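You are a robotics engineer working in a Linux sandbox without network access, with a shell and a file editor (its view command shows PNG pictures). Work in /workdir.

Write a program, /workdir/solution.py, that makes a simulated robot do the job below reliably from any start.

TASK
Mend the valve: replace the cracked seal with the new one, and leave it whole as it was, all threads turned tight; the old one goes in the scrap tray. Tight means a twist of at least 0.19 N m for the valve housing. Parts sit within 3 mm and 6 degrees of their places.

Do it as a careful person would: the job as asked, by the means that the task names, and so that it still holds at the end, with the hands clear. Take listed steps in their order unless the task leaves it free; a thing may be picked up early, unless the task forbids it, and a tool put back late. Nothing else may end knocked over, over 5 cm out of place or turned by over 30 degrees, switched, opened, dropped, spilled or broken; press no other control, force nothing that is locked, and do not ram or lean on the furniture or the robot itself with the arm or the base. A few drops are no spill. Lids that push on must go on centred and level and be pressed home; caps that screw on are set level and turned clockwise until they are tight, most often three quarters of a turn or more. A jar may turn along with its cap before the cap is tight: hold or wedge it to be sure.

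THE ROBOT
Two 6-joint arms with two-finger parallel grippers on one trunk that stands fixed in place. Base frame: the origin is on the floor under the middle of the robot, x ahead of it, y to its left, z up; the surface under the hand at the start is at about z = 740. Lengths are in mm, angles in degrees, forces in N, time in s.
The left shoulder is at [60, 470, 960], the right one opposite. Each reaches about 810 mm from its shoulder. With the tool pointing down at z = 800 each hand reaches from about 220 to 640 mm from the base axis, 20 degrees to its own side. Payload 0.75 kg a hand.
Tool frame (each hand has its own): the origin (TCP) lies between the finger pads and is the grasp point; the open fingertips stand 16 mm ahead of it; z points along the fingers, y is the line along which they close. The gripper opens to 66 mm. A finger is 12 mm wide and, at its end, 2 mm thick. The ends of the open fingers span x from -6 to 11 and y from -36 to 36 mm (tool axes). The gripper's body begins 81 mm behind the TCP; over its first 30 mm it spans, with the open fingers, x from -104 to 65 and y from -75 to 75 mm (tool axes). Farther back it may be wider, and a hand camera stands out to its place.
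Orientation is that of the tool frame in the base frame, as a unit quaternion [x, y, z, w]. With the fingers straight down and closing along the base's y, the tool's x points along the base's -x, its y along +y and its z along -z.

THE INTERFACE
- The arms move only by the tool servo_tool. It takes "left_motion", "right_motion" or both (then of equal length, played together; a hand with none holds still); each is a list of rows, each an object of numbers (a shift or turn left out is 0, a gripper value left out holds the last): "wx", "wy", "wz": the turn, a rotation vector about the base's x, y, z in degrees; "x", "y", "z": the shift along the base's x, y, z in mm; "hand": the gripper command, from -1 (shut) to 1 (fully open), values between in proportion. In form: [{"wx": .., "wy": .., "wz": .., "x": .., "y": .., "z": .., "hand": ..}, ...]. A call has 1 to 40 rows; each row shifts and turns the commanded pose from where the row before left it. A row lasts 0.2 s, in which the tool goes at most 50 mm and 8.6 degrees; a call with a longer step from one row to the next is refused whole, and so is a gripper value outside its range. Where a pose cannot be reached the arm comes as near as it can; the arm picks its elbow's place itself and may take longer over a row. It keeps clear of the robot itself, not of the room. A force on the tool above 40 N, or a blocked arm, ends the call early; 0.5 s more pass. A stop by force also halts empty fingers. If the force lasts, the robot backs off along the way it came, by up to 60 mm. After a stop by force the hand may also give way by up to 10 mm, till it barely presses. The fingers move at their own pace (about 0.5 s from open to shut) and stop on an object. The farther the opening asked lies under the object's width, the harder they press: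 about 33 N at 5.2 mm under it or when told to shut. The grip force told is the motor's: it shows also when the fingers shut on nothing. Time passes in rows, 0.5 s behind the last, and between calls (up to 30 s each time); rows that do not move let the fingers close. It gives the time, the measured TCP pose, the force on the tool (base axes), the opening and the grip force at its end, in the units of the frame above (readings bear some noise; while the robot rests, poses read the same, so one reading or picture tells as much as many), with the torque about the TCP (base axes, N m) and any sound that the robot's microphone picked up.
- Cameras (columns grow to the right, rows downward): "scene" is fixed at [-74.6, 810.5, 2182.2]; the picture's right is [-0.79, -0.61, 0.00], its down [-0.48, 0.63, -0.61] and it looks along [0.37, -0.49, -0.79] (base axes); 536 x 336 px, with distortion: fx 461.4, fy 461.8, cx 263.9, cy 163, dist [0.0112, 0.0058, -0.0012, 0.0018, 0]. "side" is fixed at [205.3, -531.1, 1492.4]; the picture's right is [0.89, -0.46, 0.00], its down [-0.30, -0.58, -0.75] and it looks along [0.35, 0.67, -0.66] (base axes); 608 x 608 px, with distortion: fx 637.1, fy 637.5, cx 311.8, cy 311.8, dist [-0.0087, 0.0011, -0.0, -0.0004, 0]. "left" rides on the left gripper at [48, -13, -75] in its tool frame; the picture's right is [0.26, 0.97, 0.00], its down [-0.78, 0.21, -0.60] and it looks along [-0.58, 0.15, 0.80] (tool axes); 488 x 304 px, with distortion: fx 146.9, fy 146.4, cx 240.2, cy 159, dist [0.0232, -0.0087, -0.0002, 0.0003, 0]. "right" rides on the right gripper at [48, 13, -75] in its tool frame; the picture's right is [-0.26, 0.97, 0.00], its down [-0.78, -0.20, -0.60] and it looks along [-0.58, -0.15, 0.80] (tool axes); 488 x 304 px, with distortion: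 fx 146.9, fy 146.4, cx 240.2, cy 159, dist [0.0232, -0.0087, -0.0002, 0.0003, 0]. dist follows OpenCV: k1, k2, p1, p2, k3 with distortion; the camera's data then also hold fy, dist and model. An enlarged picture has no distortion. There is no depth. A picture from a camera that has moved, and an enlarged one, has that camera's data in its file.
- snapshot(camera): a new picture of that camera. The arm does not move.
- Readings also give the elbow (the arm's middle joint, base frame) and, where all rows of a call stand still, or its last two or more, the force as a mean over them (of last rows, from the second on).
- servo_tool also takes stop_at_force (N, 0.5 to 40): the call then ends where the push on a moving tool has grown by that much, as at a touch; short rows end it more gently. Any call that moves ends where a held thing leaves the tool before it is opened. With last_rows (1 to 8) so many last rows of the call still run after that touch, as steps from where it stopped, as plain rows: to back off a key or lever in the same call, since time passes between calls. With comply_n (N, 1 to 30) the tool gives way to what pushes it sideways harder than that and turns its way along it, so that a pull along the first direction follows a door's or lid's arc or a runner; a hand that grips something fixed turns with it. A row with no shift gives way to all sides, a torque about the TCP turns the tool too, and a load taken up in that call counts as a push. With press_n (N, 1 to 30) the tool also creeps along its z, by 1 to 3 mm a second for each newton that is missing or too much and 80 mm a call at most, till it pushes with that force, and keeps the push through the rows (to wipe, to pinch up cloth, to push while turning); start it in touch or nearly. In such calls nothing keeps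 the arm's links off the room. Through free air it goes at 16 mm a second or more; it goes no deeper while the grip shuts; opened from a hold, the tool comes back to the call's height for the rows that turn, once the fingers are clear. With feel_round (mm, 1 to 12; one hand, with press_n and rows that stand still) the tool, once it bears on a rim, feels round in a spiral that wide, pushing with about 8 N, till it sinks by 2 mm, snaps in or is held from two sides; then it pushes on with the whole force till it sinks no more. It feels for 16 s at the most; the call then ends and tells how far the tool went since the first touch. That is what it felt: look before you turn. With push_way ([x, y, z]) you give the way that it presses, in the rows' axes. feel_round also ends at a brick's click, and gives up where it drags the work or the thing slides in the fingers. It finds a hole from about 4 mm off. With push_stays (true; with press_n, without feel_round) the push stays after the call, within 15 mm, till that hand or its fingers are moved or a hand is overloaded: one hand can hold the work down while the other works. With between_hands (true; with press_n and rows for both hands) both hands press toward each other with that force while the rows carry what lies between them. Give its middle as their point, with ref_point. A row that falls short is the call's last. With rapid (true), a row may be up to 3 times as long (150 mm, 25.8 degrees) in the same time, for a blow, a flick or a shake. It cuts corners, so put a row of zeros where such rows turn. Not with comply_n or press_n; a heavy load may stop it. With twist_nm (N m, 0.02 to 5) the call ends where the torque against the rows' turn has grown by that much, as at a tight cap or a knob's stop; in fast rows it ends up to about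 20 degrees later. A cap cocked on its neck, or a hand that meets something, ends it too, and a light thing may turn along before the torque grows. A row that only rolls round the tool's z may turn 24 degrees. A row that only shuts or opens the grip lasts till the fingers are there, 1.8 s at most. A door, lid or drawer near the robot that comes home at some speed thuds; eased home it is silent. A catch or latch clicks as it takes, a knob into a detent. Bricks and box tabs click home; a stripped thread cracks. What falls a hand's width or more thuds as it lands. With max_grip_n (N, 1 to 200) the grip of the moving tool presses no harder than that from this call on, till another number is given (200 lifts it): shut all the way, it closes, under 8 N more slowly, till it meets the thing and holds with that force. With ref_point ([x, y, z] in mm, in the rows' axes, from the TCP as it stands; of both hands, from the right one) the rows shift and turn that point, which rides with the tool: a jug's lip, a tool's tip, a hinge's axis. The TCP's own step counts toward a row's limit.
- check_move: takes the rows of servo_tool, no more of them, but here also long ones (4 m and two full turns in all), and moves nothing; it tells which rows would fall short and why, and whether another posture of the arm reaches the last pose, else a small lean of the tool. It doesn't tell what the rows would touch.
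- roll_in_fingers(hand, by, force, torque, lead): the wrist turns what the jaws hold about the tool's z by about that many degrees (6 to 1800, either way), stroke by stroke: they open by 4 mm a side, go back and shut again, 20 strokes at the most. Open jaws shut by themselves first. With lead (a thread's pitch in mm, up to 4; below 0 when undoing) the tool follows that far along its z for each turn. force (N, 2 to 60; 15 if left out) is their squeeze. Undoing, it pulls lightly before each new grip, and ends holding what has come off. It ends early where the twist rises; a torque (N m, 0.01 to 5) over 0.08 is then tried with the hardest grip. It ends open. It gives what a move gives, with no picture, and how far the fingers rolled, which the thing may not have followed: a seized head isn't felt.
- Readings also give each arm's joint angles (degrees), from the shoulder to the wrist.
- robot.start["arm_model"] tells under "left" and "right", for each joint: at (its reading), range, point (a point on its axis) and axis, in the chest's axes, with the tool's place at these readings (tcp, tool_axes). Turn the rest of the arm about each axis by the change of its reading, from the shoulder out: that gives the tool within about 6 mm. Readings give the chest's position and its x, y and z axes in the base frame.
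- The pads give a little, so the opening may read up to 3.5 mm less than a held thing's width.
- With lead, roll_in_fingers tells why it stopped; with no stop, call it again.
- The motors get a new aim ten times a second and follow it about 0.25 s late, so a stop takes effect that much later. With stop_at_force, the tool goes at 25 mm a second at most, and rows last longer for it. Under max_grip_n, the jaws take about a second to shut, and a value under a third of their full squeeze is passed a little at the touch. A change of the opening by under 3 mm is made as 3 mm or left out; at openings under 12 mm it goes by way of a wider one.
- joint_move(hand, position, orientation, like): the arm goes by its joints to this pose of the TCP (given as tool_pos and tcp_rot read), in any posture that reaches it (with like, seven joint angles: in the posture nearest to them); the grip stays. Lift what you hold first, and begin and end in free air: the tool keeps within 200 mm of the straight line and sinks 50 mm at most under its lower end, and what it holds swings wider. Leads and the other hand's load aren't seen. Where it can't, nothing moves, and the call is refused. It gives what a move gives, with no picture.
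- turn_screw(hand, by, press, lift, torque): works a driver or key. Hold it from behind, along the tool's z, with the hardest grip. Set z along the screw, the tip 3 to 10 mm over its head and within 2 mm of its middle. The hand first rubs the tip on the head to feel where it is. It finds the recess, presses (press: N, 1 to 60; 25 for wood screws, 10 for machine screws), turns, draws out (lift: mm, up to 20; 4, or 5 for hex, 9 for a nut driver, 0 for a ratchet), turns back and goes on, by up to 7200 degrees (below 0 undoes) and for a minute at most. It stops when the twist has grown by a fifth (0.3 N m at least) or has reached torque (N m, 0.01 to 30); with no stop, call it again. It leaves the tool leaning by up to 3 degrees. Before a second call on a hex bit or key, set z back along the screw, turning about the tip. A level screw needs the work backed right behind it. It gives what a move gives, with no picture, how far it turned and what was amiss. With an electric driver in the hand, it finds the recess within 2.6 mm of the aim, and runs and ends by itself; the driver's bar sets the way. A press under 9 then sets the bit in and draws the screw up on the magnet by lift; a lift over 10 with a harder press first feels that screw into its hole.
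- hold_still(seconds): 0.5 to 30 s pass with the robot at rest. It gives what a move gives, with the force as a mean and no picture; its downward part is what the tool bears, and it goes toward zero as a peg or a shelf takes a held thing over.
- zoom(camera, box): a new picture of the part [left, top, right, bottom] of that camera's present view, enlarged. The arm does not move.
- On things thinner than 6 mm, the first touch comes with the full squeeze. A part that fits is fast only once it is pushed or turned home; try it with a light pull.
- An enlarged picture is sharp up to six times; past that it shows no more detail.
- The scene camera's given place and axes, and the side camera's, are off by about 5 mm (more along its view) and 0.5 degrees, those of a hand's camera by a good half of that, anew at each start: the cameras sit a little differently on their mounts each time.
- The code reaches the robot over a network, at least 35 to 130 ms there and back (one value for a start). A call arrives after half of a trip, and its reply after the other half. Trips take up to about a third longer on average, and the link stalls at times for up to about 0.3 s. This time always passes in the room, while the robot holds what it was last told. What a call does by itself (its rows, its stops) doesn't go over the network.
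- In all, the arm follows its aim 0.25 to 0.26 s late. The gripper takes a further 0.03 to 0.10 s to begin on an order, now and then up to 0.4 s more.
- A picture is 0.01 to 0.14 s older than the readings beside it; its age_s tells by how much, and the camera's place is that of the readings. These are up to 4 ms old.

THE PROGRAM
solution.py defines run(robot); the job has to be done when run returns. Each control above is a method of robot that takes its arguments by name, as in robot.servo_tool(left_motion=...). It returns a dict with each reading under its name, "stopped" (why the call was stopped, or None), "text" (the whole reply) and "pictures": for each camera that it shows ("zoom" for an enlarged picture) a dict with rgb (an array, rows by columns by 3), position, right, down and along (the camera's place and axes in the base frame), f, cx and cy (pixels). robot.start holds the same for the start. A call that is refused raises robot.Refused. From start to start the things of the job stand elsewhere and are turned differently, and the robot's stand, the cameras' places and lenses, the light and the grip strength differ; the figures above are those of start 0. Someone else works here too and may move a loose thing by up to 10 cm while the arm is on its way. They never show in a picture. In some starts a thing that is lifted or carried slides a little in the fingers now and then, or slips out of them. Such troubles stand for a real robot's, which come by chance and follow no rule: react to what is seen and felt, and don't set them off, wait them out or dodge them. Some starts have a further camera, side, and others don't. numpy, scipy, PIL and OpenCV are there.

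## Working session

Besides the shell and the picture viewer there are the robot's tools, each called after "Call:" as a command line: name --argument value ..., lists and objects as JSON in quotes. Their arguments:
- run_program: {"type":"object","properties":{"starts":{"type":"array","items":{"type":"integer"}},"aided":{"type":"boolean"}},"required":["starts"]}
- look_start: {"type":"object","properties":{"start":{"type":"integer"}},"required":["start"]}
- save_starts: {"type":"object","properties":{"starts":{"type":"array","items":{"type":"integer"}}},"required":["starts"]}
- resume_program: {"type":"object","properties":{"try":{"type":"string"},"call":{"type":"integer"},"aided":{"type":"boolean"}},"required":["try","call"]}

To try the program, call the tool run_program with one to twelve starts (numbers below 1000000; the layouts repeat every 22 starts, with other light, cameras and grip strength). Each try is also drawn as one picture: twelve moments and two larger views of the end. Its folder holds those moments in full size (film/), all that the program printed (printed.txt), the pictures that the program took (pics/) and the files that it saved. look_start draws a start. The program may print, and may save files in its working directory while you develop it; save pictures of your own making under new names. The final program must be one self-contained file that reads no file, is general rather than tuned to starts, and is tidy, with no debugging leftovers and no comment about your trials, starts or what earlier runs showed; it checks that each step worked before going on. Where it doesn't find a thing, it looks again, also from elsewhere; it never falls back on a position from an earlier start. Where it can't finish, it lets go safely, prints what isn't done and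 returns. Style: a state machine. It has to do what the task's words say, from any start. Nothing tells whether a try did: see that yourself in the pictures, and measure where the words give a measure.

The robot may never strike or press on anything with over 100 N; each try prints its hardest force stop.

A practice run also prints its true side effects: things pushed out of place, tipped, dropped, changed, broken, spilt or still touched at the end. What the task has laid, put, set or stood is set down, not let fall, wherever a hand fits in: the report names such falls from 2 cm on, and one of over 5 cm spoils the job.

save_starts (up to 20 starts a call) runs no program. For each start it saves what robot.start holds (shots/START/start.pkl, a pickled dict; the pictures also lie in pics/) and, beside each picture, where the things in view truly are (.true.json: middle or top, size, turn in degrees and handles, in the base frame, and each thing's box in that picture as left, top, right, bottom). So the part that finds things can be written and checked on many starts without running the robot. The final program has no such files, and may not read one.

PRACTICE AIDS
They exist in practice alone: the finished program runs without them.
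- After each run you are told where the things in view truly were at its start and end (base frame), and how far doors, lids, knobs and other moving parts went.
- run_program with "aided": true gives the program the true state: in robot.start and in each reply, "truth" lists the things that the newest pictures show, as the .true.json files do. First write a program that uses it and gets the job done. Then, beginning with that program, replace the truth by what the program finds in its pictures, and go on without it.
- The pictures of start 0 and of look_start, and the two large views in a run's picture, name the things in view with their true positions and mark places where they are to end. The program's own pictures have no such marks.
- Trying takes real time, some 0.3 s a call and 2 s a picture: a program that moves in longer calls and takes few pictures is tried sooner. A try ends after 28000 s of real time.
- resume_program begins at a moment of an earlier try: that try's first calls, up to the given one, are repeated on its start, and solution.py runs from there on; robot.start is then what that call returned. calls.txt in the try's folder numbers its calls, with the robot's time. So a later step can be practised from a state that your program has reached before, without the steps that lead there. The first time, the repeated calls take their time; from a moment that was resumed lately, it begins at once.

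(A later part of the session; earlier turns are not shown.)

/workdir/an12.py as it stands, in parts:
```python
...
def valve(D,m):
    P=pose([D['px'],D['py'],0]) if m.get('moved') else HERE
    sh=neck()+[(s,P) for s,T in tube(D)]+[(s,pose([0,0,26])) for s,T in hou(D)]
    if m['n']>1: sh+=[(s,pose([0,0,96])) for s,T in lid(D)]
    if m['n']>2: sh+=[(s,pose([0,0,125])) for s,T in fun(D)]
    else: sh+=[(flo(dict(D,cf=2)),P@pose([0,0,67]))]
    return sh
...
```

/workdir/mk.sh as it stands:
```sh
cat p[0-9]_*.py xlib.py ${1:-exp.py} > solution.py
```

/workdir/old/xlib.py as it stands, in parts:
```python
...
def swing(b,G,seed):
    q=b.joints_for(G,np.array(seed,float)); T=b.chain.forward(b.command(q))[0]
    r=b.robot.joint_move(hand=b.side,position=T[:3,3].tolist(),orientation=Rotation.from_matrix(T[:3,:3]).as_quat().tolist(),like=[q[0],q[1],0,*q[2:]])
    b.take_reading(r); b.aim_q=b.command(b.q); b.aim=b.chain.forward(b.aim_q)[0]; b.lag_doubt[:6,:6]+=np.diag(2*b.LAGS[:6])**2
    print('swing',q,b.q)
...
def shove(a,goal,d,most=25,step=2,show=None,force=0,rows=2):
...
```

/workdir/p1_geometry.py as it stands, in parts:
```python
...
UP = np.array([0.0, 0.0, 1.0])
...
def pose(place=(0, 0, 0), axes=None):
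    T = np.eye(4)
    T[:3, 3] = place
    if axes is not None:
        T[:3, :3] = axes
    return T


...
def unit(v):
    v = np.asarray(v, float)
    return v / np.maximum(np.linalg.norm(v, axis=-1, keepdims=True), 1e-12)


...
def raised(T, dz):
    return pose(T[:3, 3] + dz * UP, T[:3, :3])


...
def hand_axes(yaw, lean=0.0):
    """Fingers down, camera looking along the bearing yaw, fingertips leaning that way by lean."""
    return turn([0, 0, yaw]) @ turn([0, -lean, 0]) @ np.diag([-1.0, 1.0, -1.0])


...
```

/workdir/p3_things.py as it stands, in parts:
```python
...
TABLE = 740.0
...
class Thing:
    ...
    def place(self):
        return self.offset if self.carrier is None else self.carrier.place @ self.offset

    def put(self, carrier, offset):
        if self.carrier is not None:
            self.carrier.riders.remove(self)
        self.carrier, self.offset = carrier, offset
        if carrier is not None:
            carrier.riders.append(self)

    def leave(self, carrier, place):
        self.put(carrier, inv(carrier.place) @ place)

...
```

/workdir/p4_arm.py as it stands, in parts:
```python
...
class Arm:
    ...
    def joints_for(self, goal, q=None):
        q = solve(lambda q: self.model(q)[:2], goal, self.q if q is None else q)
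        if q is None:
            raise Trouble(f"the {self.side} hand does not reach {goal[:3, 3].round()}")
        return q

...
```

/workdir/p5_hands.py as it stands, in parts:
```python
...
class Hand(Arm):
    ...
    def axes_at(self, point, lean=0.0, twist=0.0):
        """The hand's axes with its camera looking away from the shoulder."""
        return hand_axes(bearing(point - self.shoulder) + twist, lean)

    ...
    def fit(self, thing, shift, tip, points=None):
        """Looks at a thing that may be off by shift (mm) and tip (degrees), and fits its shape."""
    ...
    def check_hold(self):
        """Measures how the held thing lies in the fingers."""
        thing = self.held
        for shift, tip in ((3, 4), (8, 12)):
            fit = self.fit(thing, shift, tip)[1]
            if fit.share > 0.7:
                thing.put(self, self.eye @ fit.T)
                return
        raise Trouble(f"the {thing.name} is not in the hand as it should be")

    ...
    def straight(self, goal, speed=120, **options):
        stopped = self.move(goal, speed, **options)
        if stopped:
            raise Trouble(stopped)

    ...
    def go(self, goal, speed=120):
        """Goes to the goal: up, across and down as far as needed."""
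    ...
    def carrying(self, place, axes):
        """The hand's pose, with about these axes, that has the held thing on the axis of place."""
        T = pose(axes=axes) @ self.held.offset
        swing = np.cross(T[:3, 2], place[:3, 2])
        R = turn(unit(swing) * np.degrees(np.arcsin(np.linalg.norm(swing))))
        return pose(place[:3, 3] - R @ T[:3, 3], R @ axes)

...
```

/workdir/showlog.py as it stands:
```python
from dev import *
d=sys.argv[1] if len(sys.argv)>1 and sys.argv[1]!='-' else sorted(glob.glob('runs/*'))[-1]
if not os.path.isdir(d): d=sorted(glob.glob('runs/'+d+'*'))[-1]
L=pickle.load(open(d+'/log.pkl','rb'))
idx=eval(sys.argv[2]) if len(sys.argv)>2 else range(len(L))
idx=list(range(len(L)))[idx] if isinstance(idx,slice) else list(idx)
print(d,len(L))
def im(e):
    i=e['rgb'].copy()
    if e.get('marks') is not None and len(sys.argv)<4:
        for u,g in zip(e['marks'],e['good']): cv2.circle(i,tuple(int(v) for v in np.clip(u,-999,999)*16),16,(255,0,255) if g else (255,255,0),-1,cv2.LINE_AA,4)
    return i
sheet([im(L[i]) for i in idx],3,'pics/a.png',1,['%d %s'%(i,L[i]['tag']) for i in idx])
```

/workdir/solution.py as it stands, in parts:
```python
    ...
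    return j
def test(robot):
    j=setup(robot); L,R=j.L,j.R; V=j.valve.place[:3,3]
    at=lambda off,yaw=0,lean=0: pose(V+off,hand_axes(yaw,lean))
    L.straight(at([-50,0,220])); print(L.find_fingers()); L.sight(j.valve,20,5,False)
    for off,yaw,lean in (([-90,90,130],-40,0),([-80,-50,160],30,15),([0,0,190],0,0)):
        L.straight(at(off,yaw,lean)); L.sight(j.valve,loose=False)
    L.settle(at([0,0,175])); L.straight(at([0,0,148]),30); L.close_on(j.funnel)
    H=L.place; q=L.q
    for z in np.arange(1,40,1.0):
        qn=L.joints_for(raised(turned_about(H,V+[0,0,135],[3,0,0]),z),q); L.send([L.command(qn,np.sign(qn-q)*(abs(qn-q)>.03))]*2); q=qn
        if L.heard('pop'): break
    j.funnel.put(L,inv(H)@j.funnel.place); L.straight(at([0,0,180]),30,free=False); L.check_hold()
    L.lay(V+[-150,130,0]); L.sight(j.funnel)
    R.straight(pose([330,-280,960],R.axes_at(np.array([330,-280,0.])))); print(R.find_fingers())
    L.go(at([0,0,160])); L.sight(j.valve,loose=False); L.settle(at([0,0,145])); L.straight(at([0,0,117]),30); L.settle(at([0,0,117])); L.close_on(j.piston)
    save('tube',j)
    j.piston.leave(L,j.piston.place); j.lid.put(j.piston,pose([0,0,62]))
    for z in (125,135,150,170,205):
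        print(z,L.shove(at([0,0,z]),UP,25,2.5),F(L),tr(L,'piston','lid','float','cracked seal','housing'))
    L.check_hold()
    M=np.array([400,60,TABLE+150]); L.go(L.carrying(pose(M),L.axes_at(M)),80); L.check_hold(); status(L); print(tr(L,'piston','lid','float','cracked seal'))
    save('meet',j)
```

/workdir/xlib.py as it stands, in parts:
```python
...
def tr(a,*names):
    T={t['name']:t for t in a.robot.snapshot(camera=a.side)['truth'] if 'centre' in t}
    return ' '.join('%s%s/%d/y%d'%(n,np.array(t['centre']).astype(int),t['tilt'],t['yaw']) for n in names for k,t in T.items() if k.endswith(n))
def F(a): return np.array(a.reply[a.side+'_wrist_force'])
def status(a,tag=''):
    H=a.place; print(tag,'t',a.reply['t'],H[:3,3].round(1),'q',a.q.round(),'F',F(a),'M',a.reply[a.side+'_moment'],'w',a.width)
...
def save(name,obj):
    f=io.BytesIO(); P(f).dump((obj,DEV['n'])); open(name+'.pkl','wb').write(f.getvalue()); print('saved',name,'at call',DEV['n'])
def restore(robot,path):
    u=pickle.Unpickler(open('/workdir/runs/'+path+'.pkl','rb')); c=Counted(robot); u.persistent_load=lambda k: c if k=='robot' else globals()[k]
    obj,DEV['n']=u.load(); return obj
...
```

Call:
run_program --starts '[3]' --aided true

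```text
start 3: the program crashed; ended at 137 s after 98 calls; force stops 0; side effects: fv piston is still touched; picture: runs/046_start3/film.png
truly, at the start (base frame, mm): valve piston middle [520.0, 310.0, 822.0], turned -90.0 degrees; new seal middle [368.0, 131.0, 762.0], turned -86.0 degrees; backing collar middle [520.0, 310.0, 799.0], turned -90.0 degrees; valve housing middle [520.0, 310.0, 804.0], turned -90.0 degrees; housing lid middle [520.0, 310.0, 845.0], turned -90.0 degrees; overflow funnel middle [520.0, 310.0, 884.0], turned -90.0 degrees; cracked seal middle [520.0, 310.0, 789.0], turned -90.0 degrees; scrap top [520.0, -180.0, 744.0], turned -90.0 degrees; seal stand middle [368.0, 131.0, 753.0], turned -86.0 degrees; scrap tray middle [520.0, -180.0, 752.0], turned -90.0 degrees
truly, at the end (base frame, mm): valve piston middle [520.0, 310.0, 912.0], turned -90.0 degrees; new seal middle [368.0, 131.0, 762.0], turned -86.0 degrees; backing collar middle [520.0, 310.0, 889.0], turned -90.0 degrees; valve float middle [520.0, 309.0, 909.0], turned -90.0 degrees; valve housing middle [520.0, 310.0, 804.0], turned -90.0 degrees; housing lid middle [519.0, 309.0, 930.0], turned -90.0 degrees; overflow funnel middle [373.0, 440.0, 759.0], turned -96.0 degrees; cracked seal middle [520.0, 310.0, 879.0], turned -90.0 degrees; scrap top [520.0, -180.0, 744.0], turned -90.0 degrees; leaflet middle [758.0, 148.0, 873.0], turned -97.0 degrees; scrap tray middle [520.0, -180.0, 752.0], turned -90.0 degrees; seal stand middle [368.0, 131.0, 753.0], turned -86.0 degrees
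True
   #0 l fit valve 0.94 n345 [ 5.8  5.8  0.1  1.  -1.2] err [4.5 4.7 0. ] tilt 1.5/0
   #1 l fit valve 0.91 n319 [0.9 0.3 0.5 0.5 0.1] err [ 1.1 -0.3  0.5] tilt 0.5/0
   #2 l fit valve 0.87 n304 [-0.3 -0.4 -0.3 -0.3  0.2] err [-0.1 -0.1 -0.3] tilt 0.3/0
   #3 l fit valve 0.97 n342 [-0.2 -0.3 -0.2 -0.  -0.2] err [-0.3 -0.3 -0.2] tilt 0.2/0
   ! call 27 servo_tool ['heard: pop']  
   #4 l fit funnel 0.86 n208 [-0.6 -0.4  1.5 -0.7  0.7] err [-0.7 -0.1  1.2] tilt 1.2/1
   #5 l fit funnel 0.86 n207 [0.4 0.4 0.2 0.  0. ] err [-1.5 -0.6  0.8] tilt 0.7/0
   #6 l fit funnel 0.94 n273 [ 0.3  0.5 -0.4 -0.1  0.1] err [-1.6  0.1 -0.4] tilt 0.1/0
True
   #7 l fit valve 0.96 n319 [-0.2  0.  -0.1  0.2  0. ] err [-0.2 -0.1 -0.1] tilt 0.2/0
saved tube at call 46
   ! call 53 servo_tool ['heard: pop']  
125 -5.112911213946973 [-10.2   3.1  -4.5] piston[521 310 835]/0/y-90 lid[520 309 853]/0/y-90 cracked seal[521 310 802]/0/y-90 housing[520 310 804]/0/y-90
135 -0.2949678452554281 [-7.   3.7 -3.2] piston[521 309 840]/0/y-90 lid[520 308 858]/0/y-90 cracked seal[521 309 807]/0/y-90 housing[520 310 804]/0/y-90
150 -0.09539454288108118 [-1.3 -0.1 -2.3] piston[520 309 855]/0/y-90 lid[519 308 872]/0/y-89 cracked seal[520 309 822]/0/y-90 housing[520 310 804]/0/y-90
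170 -3.3036748867158394 [ 0.1  0.2 -1.3] piston[523 309 878]/0/y-90 lid[522 308 896]/0/y-90 cracked seal[523 309 845]/0/y-90 housing[520 310 804]/0/y-90
205 -2.309681975182343 [ 5.  -1.5 -0.4] piston[520 310 912]/0/y-90 lid[519 309 930]/0/y-90 cracked seal[520 310 879]/0/y-90 housing[520 310 804]/0/y-90
   #8 l fit piston 0.61 n149 [-2.9 -1.7  1.1 -1.   1.4] err [-1.2 -0.6  0.8] tilt 1.6/0
   #9 l fit piston 0.67 n134 [-2.9 -1.7  1.1 -1.   1.4] err [-1.3 -0.6  0.8] tilt 1.6/0
Traceback (most recent call last):
  File "solution.py", line 918, in run
    try: test(robot)
         ~~~~^^^^^^^
  File "solution.py", line 950, in test
    L.check_hold()
    ~~~~~~~~~~~~^^
  File "solution.py", line 809, in check_hold
    raise Trouble(f"the {thing.name} is not in the hand as it should be")
<run_path>.Trouble: the piston is not in the hand as it should be
```

```bash
cd /workdir && python3 showlog.py - "slice(1,None)"
```

```text
runs/046_start3 10
```

View /workdir/pics/a.png

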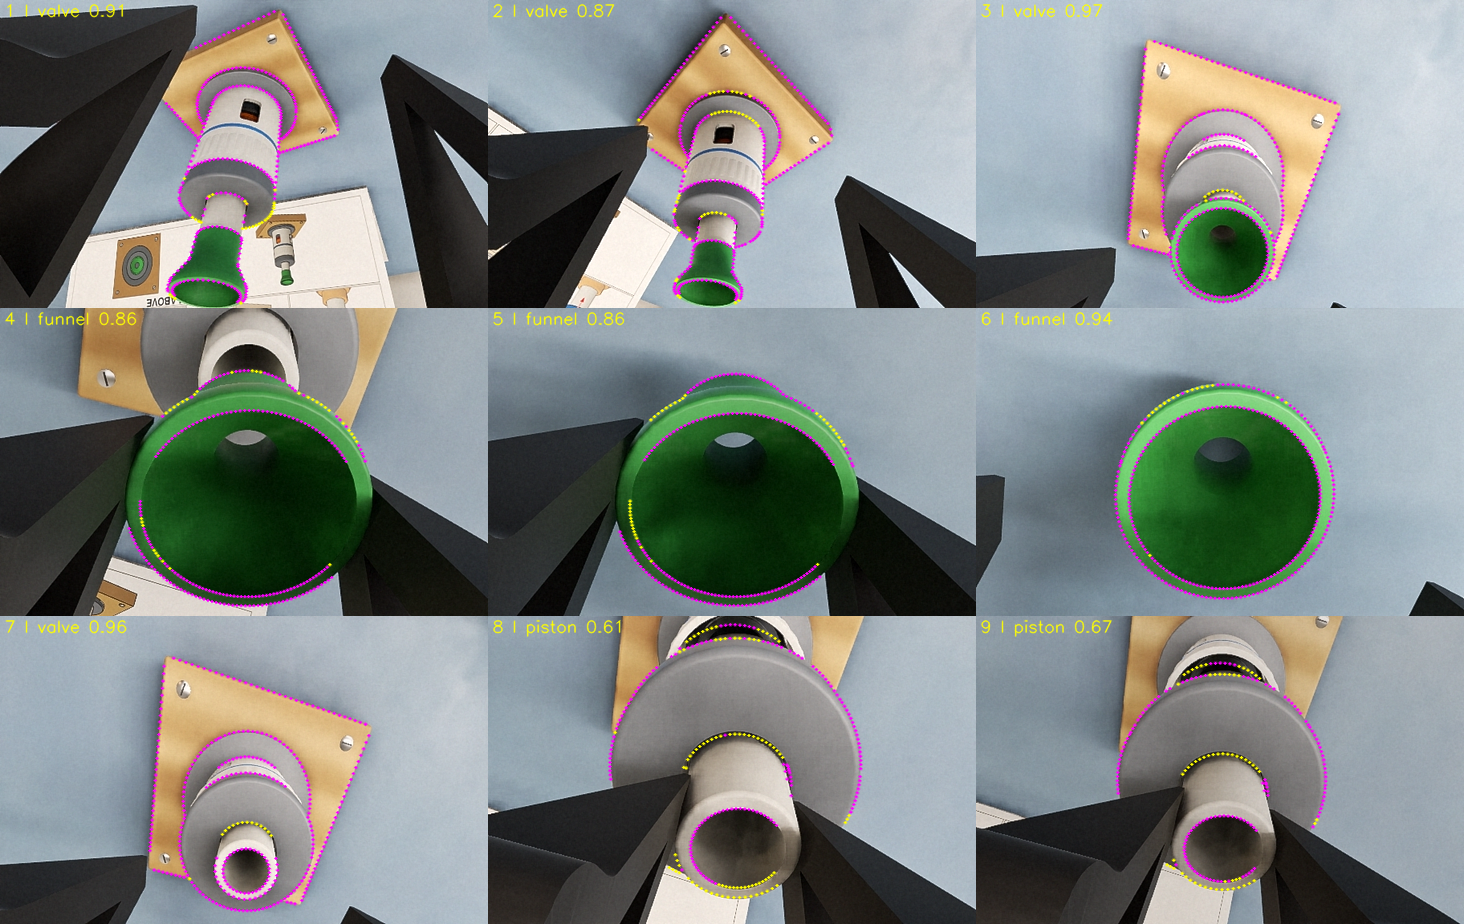

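```bash
cd /workdir && sed -i 's/if fit.share > 0.7:\n                thing.put/X/' p5_hands.py && python3 - <<'EOF'
s=open('p5_hands.py').read()
s=s.replace("if fit.share > 0.7:\n                thing.put","if fit.share > 0.5:\n                thing.put")
open('p5_hands.py','w').write(s)
s=open('exp.py').read()
open('xlib.py','a').write(s[:s.index('def test')])
EOF
cat > exp.py <<'EOF'
def test(robot):
    j=restore(robot,'046_start3/tube'); L,R=j.L,j.R; V=j.valve.place[:3,3]
    at=lambda off,yaw=0,lean=0: pose(V+off,hand_axes(yaw,lean))
    j.piston.leave(L,j.piston.place); j.lid.put(j.piston,pose([0,0,62])); j.piston.put(L,raised(j.piston.offset,0))
    for z in (205,):
        print(z,L.shove(at([0,0,z]),UP,25,3),F(L),tr(L,'piston','lid','float','cracked seal','housing'))
    M=np.array([400,60,TABLE+150]); L.go(L.carrying(pose(M),L.axes_at(M)),80); status(L); print(tr(L,'piston','lid','float','cracked seal'))
    d=unit((M-R.shoulder)*[1,1,0]); A=R.axes_at(M,105)
    R.swing(pose(M-110*d+[0,0,10],A),np.array([55,20,130,0,-70,0.])); status(R); R.straight(pose(M-90*d,A))
    save('meet',j)
    for back in (90,60,35):
        R.straight(pose(j.piston.place[:3,3]-back*d+[0,0,7],A)); v,f=R.fit(j.piston,15,3); status(R)
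EOF
sh mk.sh
```

```text
(no output)
```

Call:
resume_program --try "046_start3" --call 46 --aided true

```text
start 3: the program crashed; ended at 125 s after 33 calls; force stops 0; side effects: fv piston is still touched; picture: runs/047_start3/film.png
truly, at the start (base frame, mm): valve piston middle [520.0, 310.0, 822.0], turned -90.0 degrees; new seal middle [368.0, 131.0, 762.0], turned -86.0 degrees; backing collar middle [520.0, 310.0, 799.0], turned -90.0 degrees; valve housing middle [520.0, 310.0, 804.0], turned -90.0 degrees; housing lid middle [520.0, 310.0, 845.0], turned -90.0 degrees; overflow funnel middle [520.0, 310.0, 884.0], turned -90.0 degrees; cracked seal middle [520.0, 310.0, 789.0], turned -90.0 degrees; scrap top [520.0, -180.0, 744.0], turned -90.0 degrees; seal stand middle [368.0, 131.0, 753.0], turned -86.0 degrees; scrap tray middle [520.0, -180.0, 752.0], turned -90.0 degrees
truly, at the end (base frame, mm): valve piston middle [401.0, 60.0, 946.0], turned -141.0 degrees; new seal middle [368.0, 131.0, 762.0], turned -86.0 degrees; backing collar middle [401.0, 60.0, 922.0], turned -140.0 degrees; valve float middle [400.0, 60.0, 942.0], turned -140.0 degrees; valve housing middle [520.0, 310.0, 804.0], turned -90.0 degrees; housing lid middle [400.0, 60.0, 963.0], turned -141.0 degrees; overflow funnel middle [373.0, 440.0, 759.0], turned -96.0 degrees; cracked seal middle [401.0, 60.0, 912.0], turned -140.0 degrees; scrap top [520.0, -180.0, 744.0], turned -90.0 degrees; seal stand middle [368.0, 131.0, 753.0], turned -86.0 degrees; scrap tray middle [520.0, -180.0, 752.0], turned -90.0 degrees; leaflet middle [758.0, 148.0, 873.0], turned -97.0 degrees
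   ! call 52 servo_tool ['heard: pop']  
205 -0.8703628483235661 [-2.4  0.4 -2.4] piston[521 309 911]/0/y-90 lid[521 309 928]/0/y-90 cracked seal[521 309 877]/0/y-90 housing[520 310 804]/0/y-90
 t 124.8 [400.8  60.8 981. ] q [51. 40. 41. -1. 98.  4.] F [-12.4  15.2  -8.5] M [-0.16, -0.23, 0.02] w 22.9
piston[401  60 946]/0/y-141 lid[400  60 963]/0/y-141 cracked seal[401  60 912]/0/y-140
Traceback (most recent call last):
  File "solution.py", line 918, in run
    try: test(robot)
         ~~~~^^^^^^^
  File "solution.py", line 939, in test
    R.swing(pose(M-110*d+[0,0,10],A),np.array([55,20,130,0,-70,0.])); status(R); R.straight(pose(M-90*d,A))
    ~~~~~~~^^^^^^^^^^^^^^^^^^^^^^^^^^^^^^^^^^^^^^^^^^^^^^^^^^^^^^^^^
  File "solution.py", line 712, in swing
    self.take_reading(self.robot.joint_move(hand=self.side, position=T[:3, 3].tolist(),
                      ~~~~~~~~~~~~~~~~~~~~~^^^^^^^^^^^^^^^^^^^^^^^^^^^^^^^^^^^^^^^^^^^^
  File "solution.py", line 884, in g
    DEV['n']+=1; r=f(*a,**kw)
                   ~^^^^^^^^^
Refused: it found no way there; nothing moved
```

```bash
cd /workdir && python3 showlog.py -
```

```text
runs/047_start3 0Traceback (most recent call last):
  File "/workdir/showlog.py", line 13, in <module>
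    sheet([im(L[i]) for i in idx],3,'pics/a.png',1,['%d %s'%(i,L[i]['tag']) for i in idx])
    ~~~~~^^^^^^^^^^^^^^^^^^^^^^^^^^^^^^^^^^^^^^^^^^^^^^^^^^^^^^^^^^^^^^^^^^^^^^^^^^^^^^^^^
  File "/workdir/dev.py", line 13, in sheet
    h=max(i.shape[0] for i in ims);w=max(i.shape[1] for i in ims)
ValueError: max() iterable argument is empty
```

View /workdir/pics/a.png

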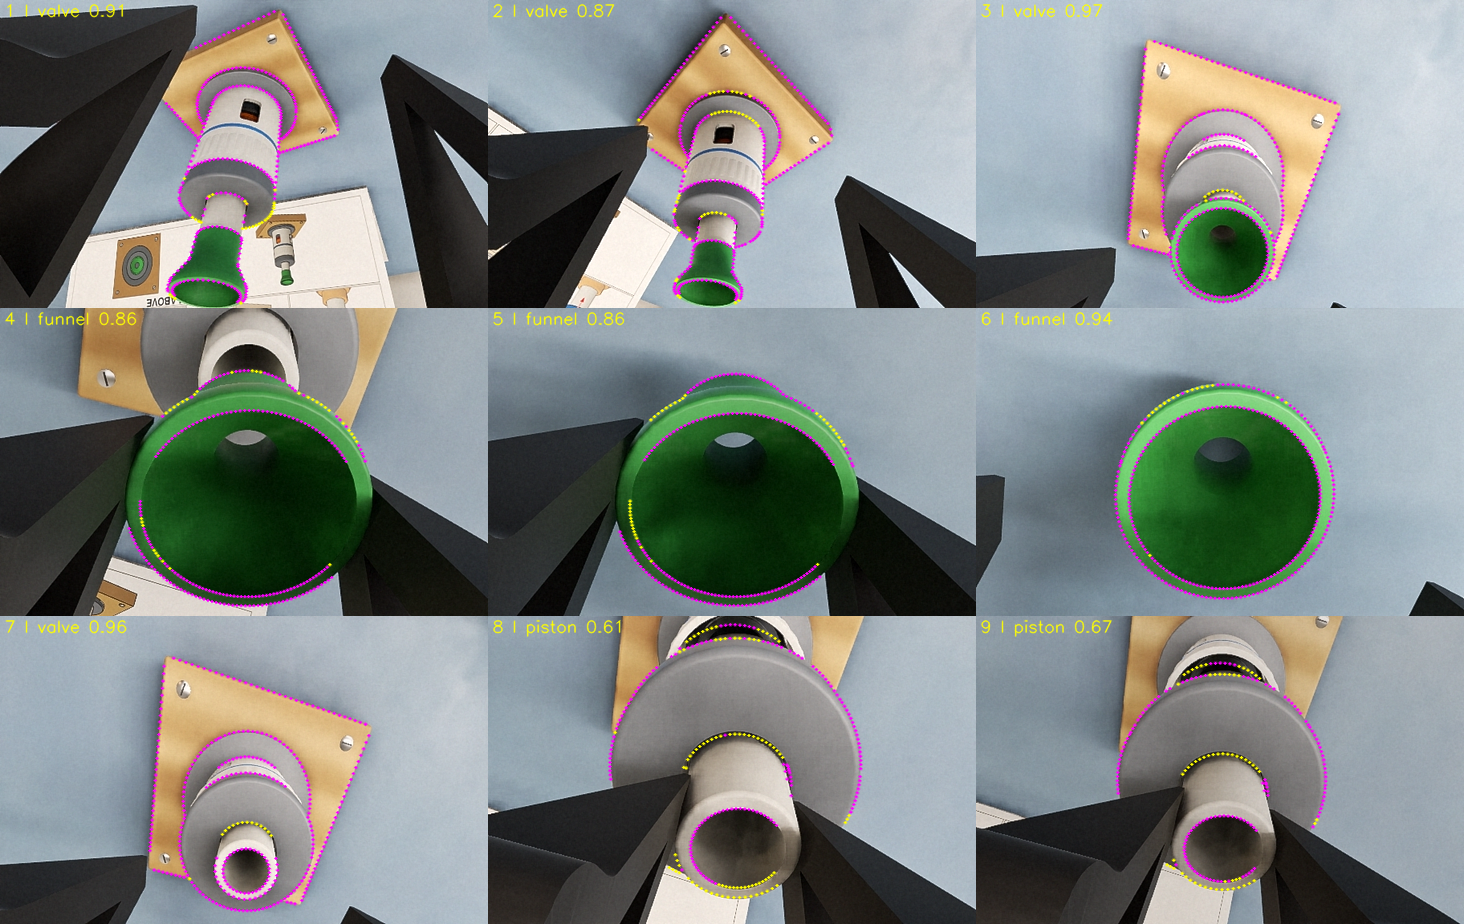

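```bash
cd /workdir && ls runs | tail -3 && cat > exp.py <<'EOF'
def test(robot):
    j=restore(robot,'046_start3/tube'); L,R=j.L,j.R; V=j.valve.place[:3,3]
    at=lambda off,yaw=0,lean=0: pose(V+off,hand_axes(yaw,lean))
    j.piston.leave(L,j.piston.place); j.lid.put(j.piston,pose([0,0,62]))
    print(L.shove(at([0,0,205]),UP,25,3),F(L),tr(L,'piston','lid','float','cracked seal','housing'))
    M=np.array([400,60,TABLE+150]); L.go(L.carrying(pose(M),L.axes_at(M)),80); status(L); print(tr(L,'piston','lid','float','cracked seal'))
    d=unit((M-R.shoulder)*[1,1,0]); A=R.axes_at(M,105); status(R)
    save('meet',j)
    for P,lean in ((M-110*d+[0,0,10],105),(M-110*d+[0,0,50],105),(np.array([520,-150,960.]),105),(np.array([520,-150,960.]),80),(np.array([440,-200,960.]),70)):
        G=pose(P,R.axes_at(P,lean)); print(P,lean,R.joints_for(G,np.array([45,20,130,0,-70,0.])))
        try: R.swing(G,np.array([45,20,130,0,-70,0.])); break
        except robot.Refused as e: print(e)
    status(R); R.straight(pose(M-110*d+[0,0,20],A)); status(R)
    for back in (90,60,35):
        R.straight(pose(j.piston.place[:3,3]-back*d+[0,0,7],A)); v,f=R.fit(j.piston,15,3); status(R)
EOF
sh mk.sh
```

```text
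045_start3
046_start3
047_start3
```

Call:
resume_program --try "046_start3" --call 46 --aided true

```text
start 3: the program ran to its end; ended at 143 s after 46 calls; force stops 0; side effects: fv piston is still touched; picture: runs/048_start3/film.png
truly, at the start (base frame, mm): valve piston middle [520.0, 310.0, 822.0], turned -90.0 degrees; new seal middle [368.0, 131.0, 762.0], turned -86.0 degrees; backing collar middle [520.0, 310.0, 799.0], turned -90.0 degrees; valve housing middle [520.0, 310.0, 804.0], turned -90.0 degrees; housing lid middle [520.0, 310.0, 845.0], turned -90.0 degrees; overflow funnel middle [520.0, 310.0, 884.0], turned -90.0 degrees; cracked seal middle [520.0, 310.0, 789.0], turned -90.0 degrees; scrap top [520.0, -180.0, 744.0], turned -90.0 degrees; seal stand middle [368.0, 131.0, 753.0], turned -86.0 degrees; scrap tray middle [520.0, -180.0, 752.0], turned -90.0 degrees
truly, at the end (base frame, mm): valve piston middle [400.0, 60.0, 945.0], turned -141.0 degrees; new seal middle [368.0, 131.0, 762.0], turned -86.0 degrees; backing collar middle [400.0, 60.0, 922.0], turned -140.0 degrees; valve float middle [399.0, 60.0, 942.0], turned -140.0 degrees; valve housing middle [520.0, 310.0, 804.0], turned -90.0 degrees; housing lid middle [399.0, 59.0, 963.0], turned -140.0 degrees; overflow funnel middle [373.0, 440.0, 759.0], turned -96.0 degrees; cracked seal middle [400.0, 59.0, 912.0], turned -140.0 degrees; scrap top [520.0, -180.0, 744.0], turned -90.0 degrees; seal stand middle [368.0, 131.0, 753.0], turned -86.0 degrees; scrap tray middle [520.0, -180.0, 752.0], turned -90.0 degrees; leaflet middle [758.0, 148.0, 873.0], turned -97.0 degrees
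   ! call 52 servo_tool ['heard: pop']  
-0.35633193727471735 [-0.5 -0.8 -1.8] piston[521 310 910]/0/y-90 lid[521 309 928]/0/y-90 cracked seal[521 310 877]/0/y-90 housing[520 310 804]/0/y-90
 t 128.1 [400.3  61.4 979.4] q [51. 40. 42. -1. 97.  4.] F [-6.5  9.8 -7.1] M [-0.18, -0.04, -0.06] w 22.9
piston[400  61 944]/0/y-141 lid[399  60 961]/0/y-140 cracked seal[400  60 910]/0/y-140
 t 70.2 [ 327.4 -280.6  968.3] q [ 34.  -3. 108.   2.  75.  -1.] F [-7.1 -4.5 -3.8] M [0.26, -0.25, -0.02] w 65.9
saved meet at call 81
[340.6  -32.59 900.  ] 105 [ 57.32  42.47 125.27   0.01 -92.69  -0.05]
it found no way there; nothing moved
[340.6  -32.59 940.  ] 105 [ 57.32  34.45 127.82   0.01 -87.23  -0.05]
it found no way there; nothing moved
[ 520. -150.  960.] 105 [ 34.83  33.81 119.57   0.01 -78.34  -0.05]
it found no way there; nothing moved
[ 520. -150.  960.] 80 [ 34.83  18.17 120.47   0.02 -38.59  -0.06]
 t 131.8 [ 522.5 -149.2  947.2] q [ 36.  20. 120.   3. -40.  -2.] F [2.5 1.4 5.6] M [-0.23, 0.34, -0.05] w 65.9
 t 135.7 [336.7 -34.8 899.7] q [ 58.  42. 127.   0. -92.   0.] F [-1.6 -1.7 -0.9] M [-0.14, 0.03, 0.06] w 65.9
   #0 r fit piston 0.42 n137 [13.3 -6.3 -2.4 -2.4 -2.9] err [11.  -2.6 -3.7] tilt 3.9/0
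 t 137.6 [352.6 -13.7 899.4] q [ 57.  44. 120.   0. -89.  -0.] F [-0.8 -3.2  2.2] M [-0.36, 0.23, 0.06] w 65.9
   #1 r fit piston 0.34 n117 [ 9.1 -7.8 -3.4 -0.9 -4. ] err [ 5.8 -5.5 -4.8] tilt 4.2/0
 t 140.0 [368.1  10.4 894.2] q [ 57.  46. 114.   0. -84.  -0.] F [-1.4 -1.8 -0.2] M [-0.23, 0.2, -0.04] w 65.9
   #2 r fit piston 0.41 n129 [10.7 -6.  -1.3 -2.2 -3.3] err [ 8.1 -2.5 -2.6] tilt 4.1/0
 t 142.3 [382.4  32.  896.1] q [ 57.  48. 108.   0. -80.  -0.] F [ 0.  -0.2 -3.3] M [0.31, -0.24, -0.02] w 65.9
```

```bash
cd /workdir && python3 showlog.py - && cp pics/a.png pics/b.png && python3 showlog.py - "range(3)" raw && python3 -c "
import cv2,numpy as np
cv2.imwrite('/workdir/pics/a.png',np.vstack([cv2.imread('/workdir/pics/b.png'),cv2.imread('/workdir/pics/a.png')]))"
```

```text
runs/048_start3 3
runs/048_start3 3
```

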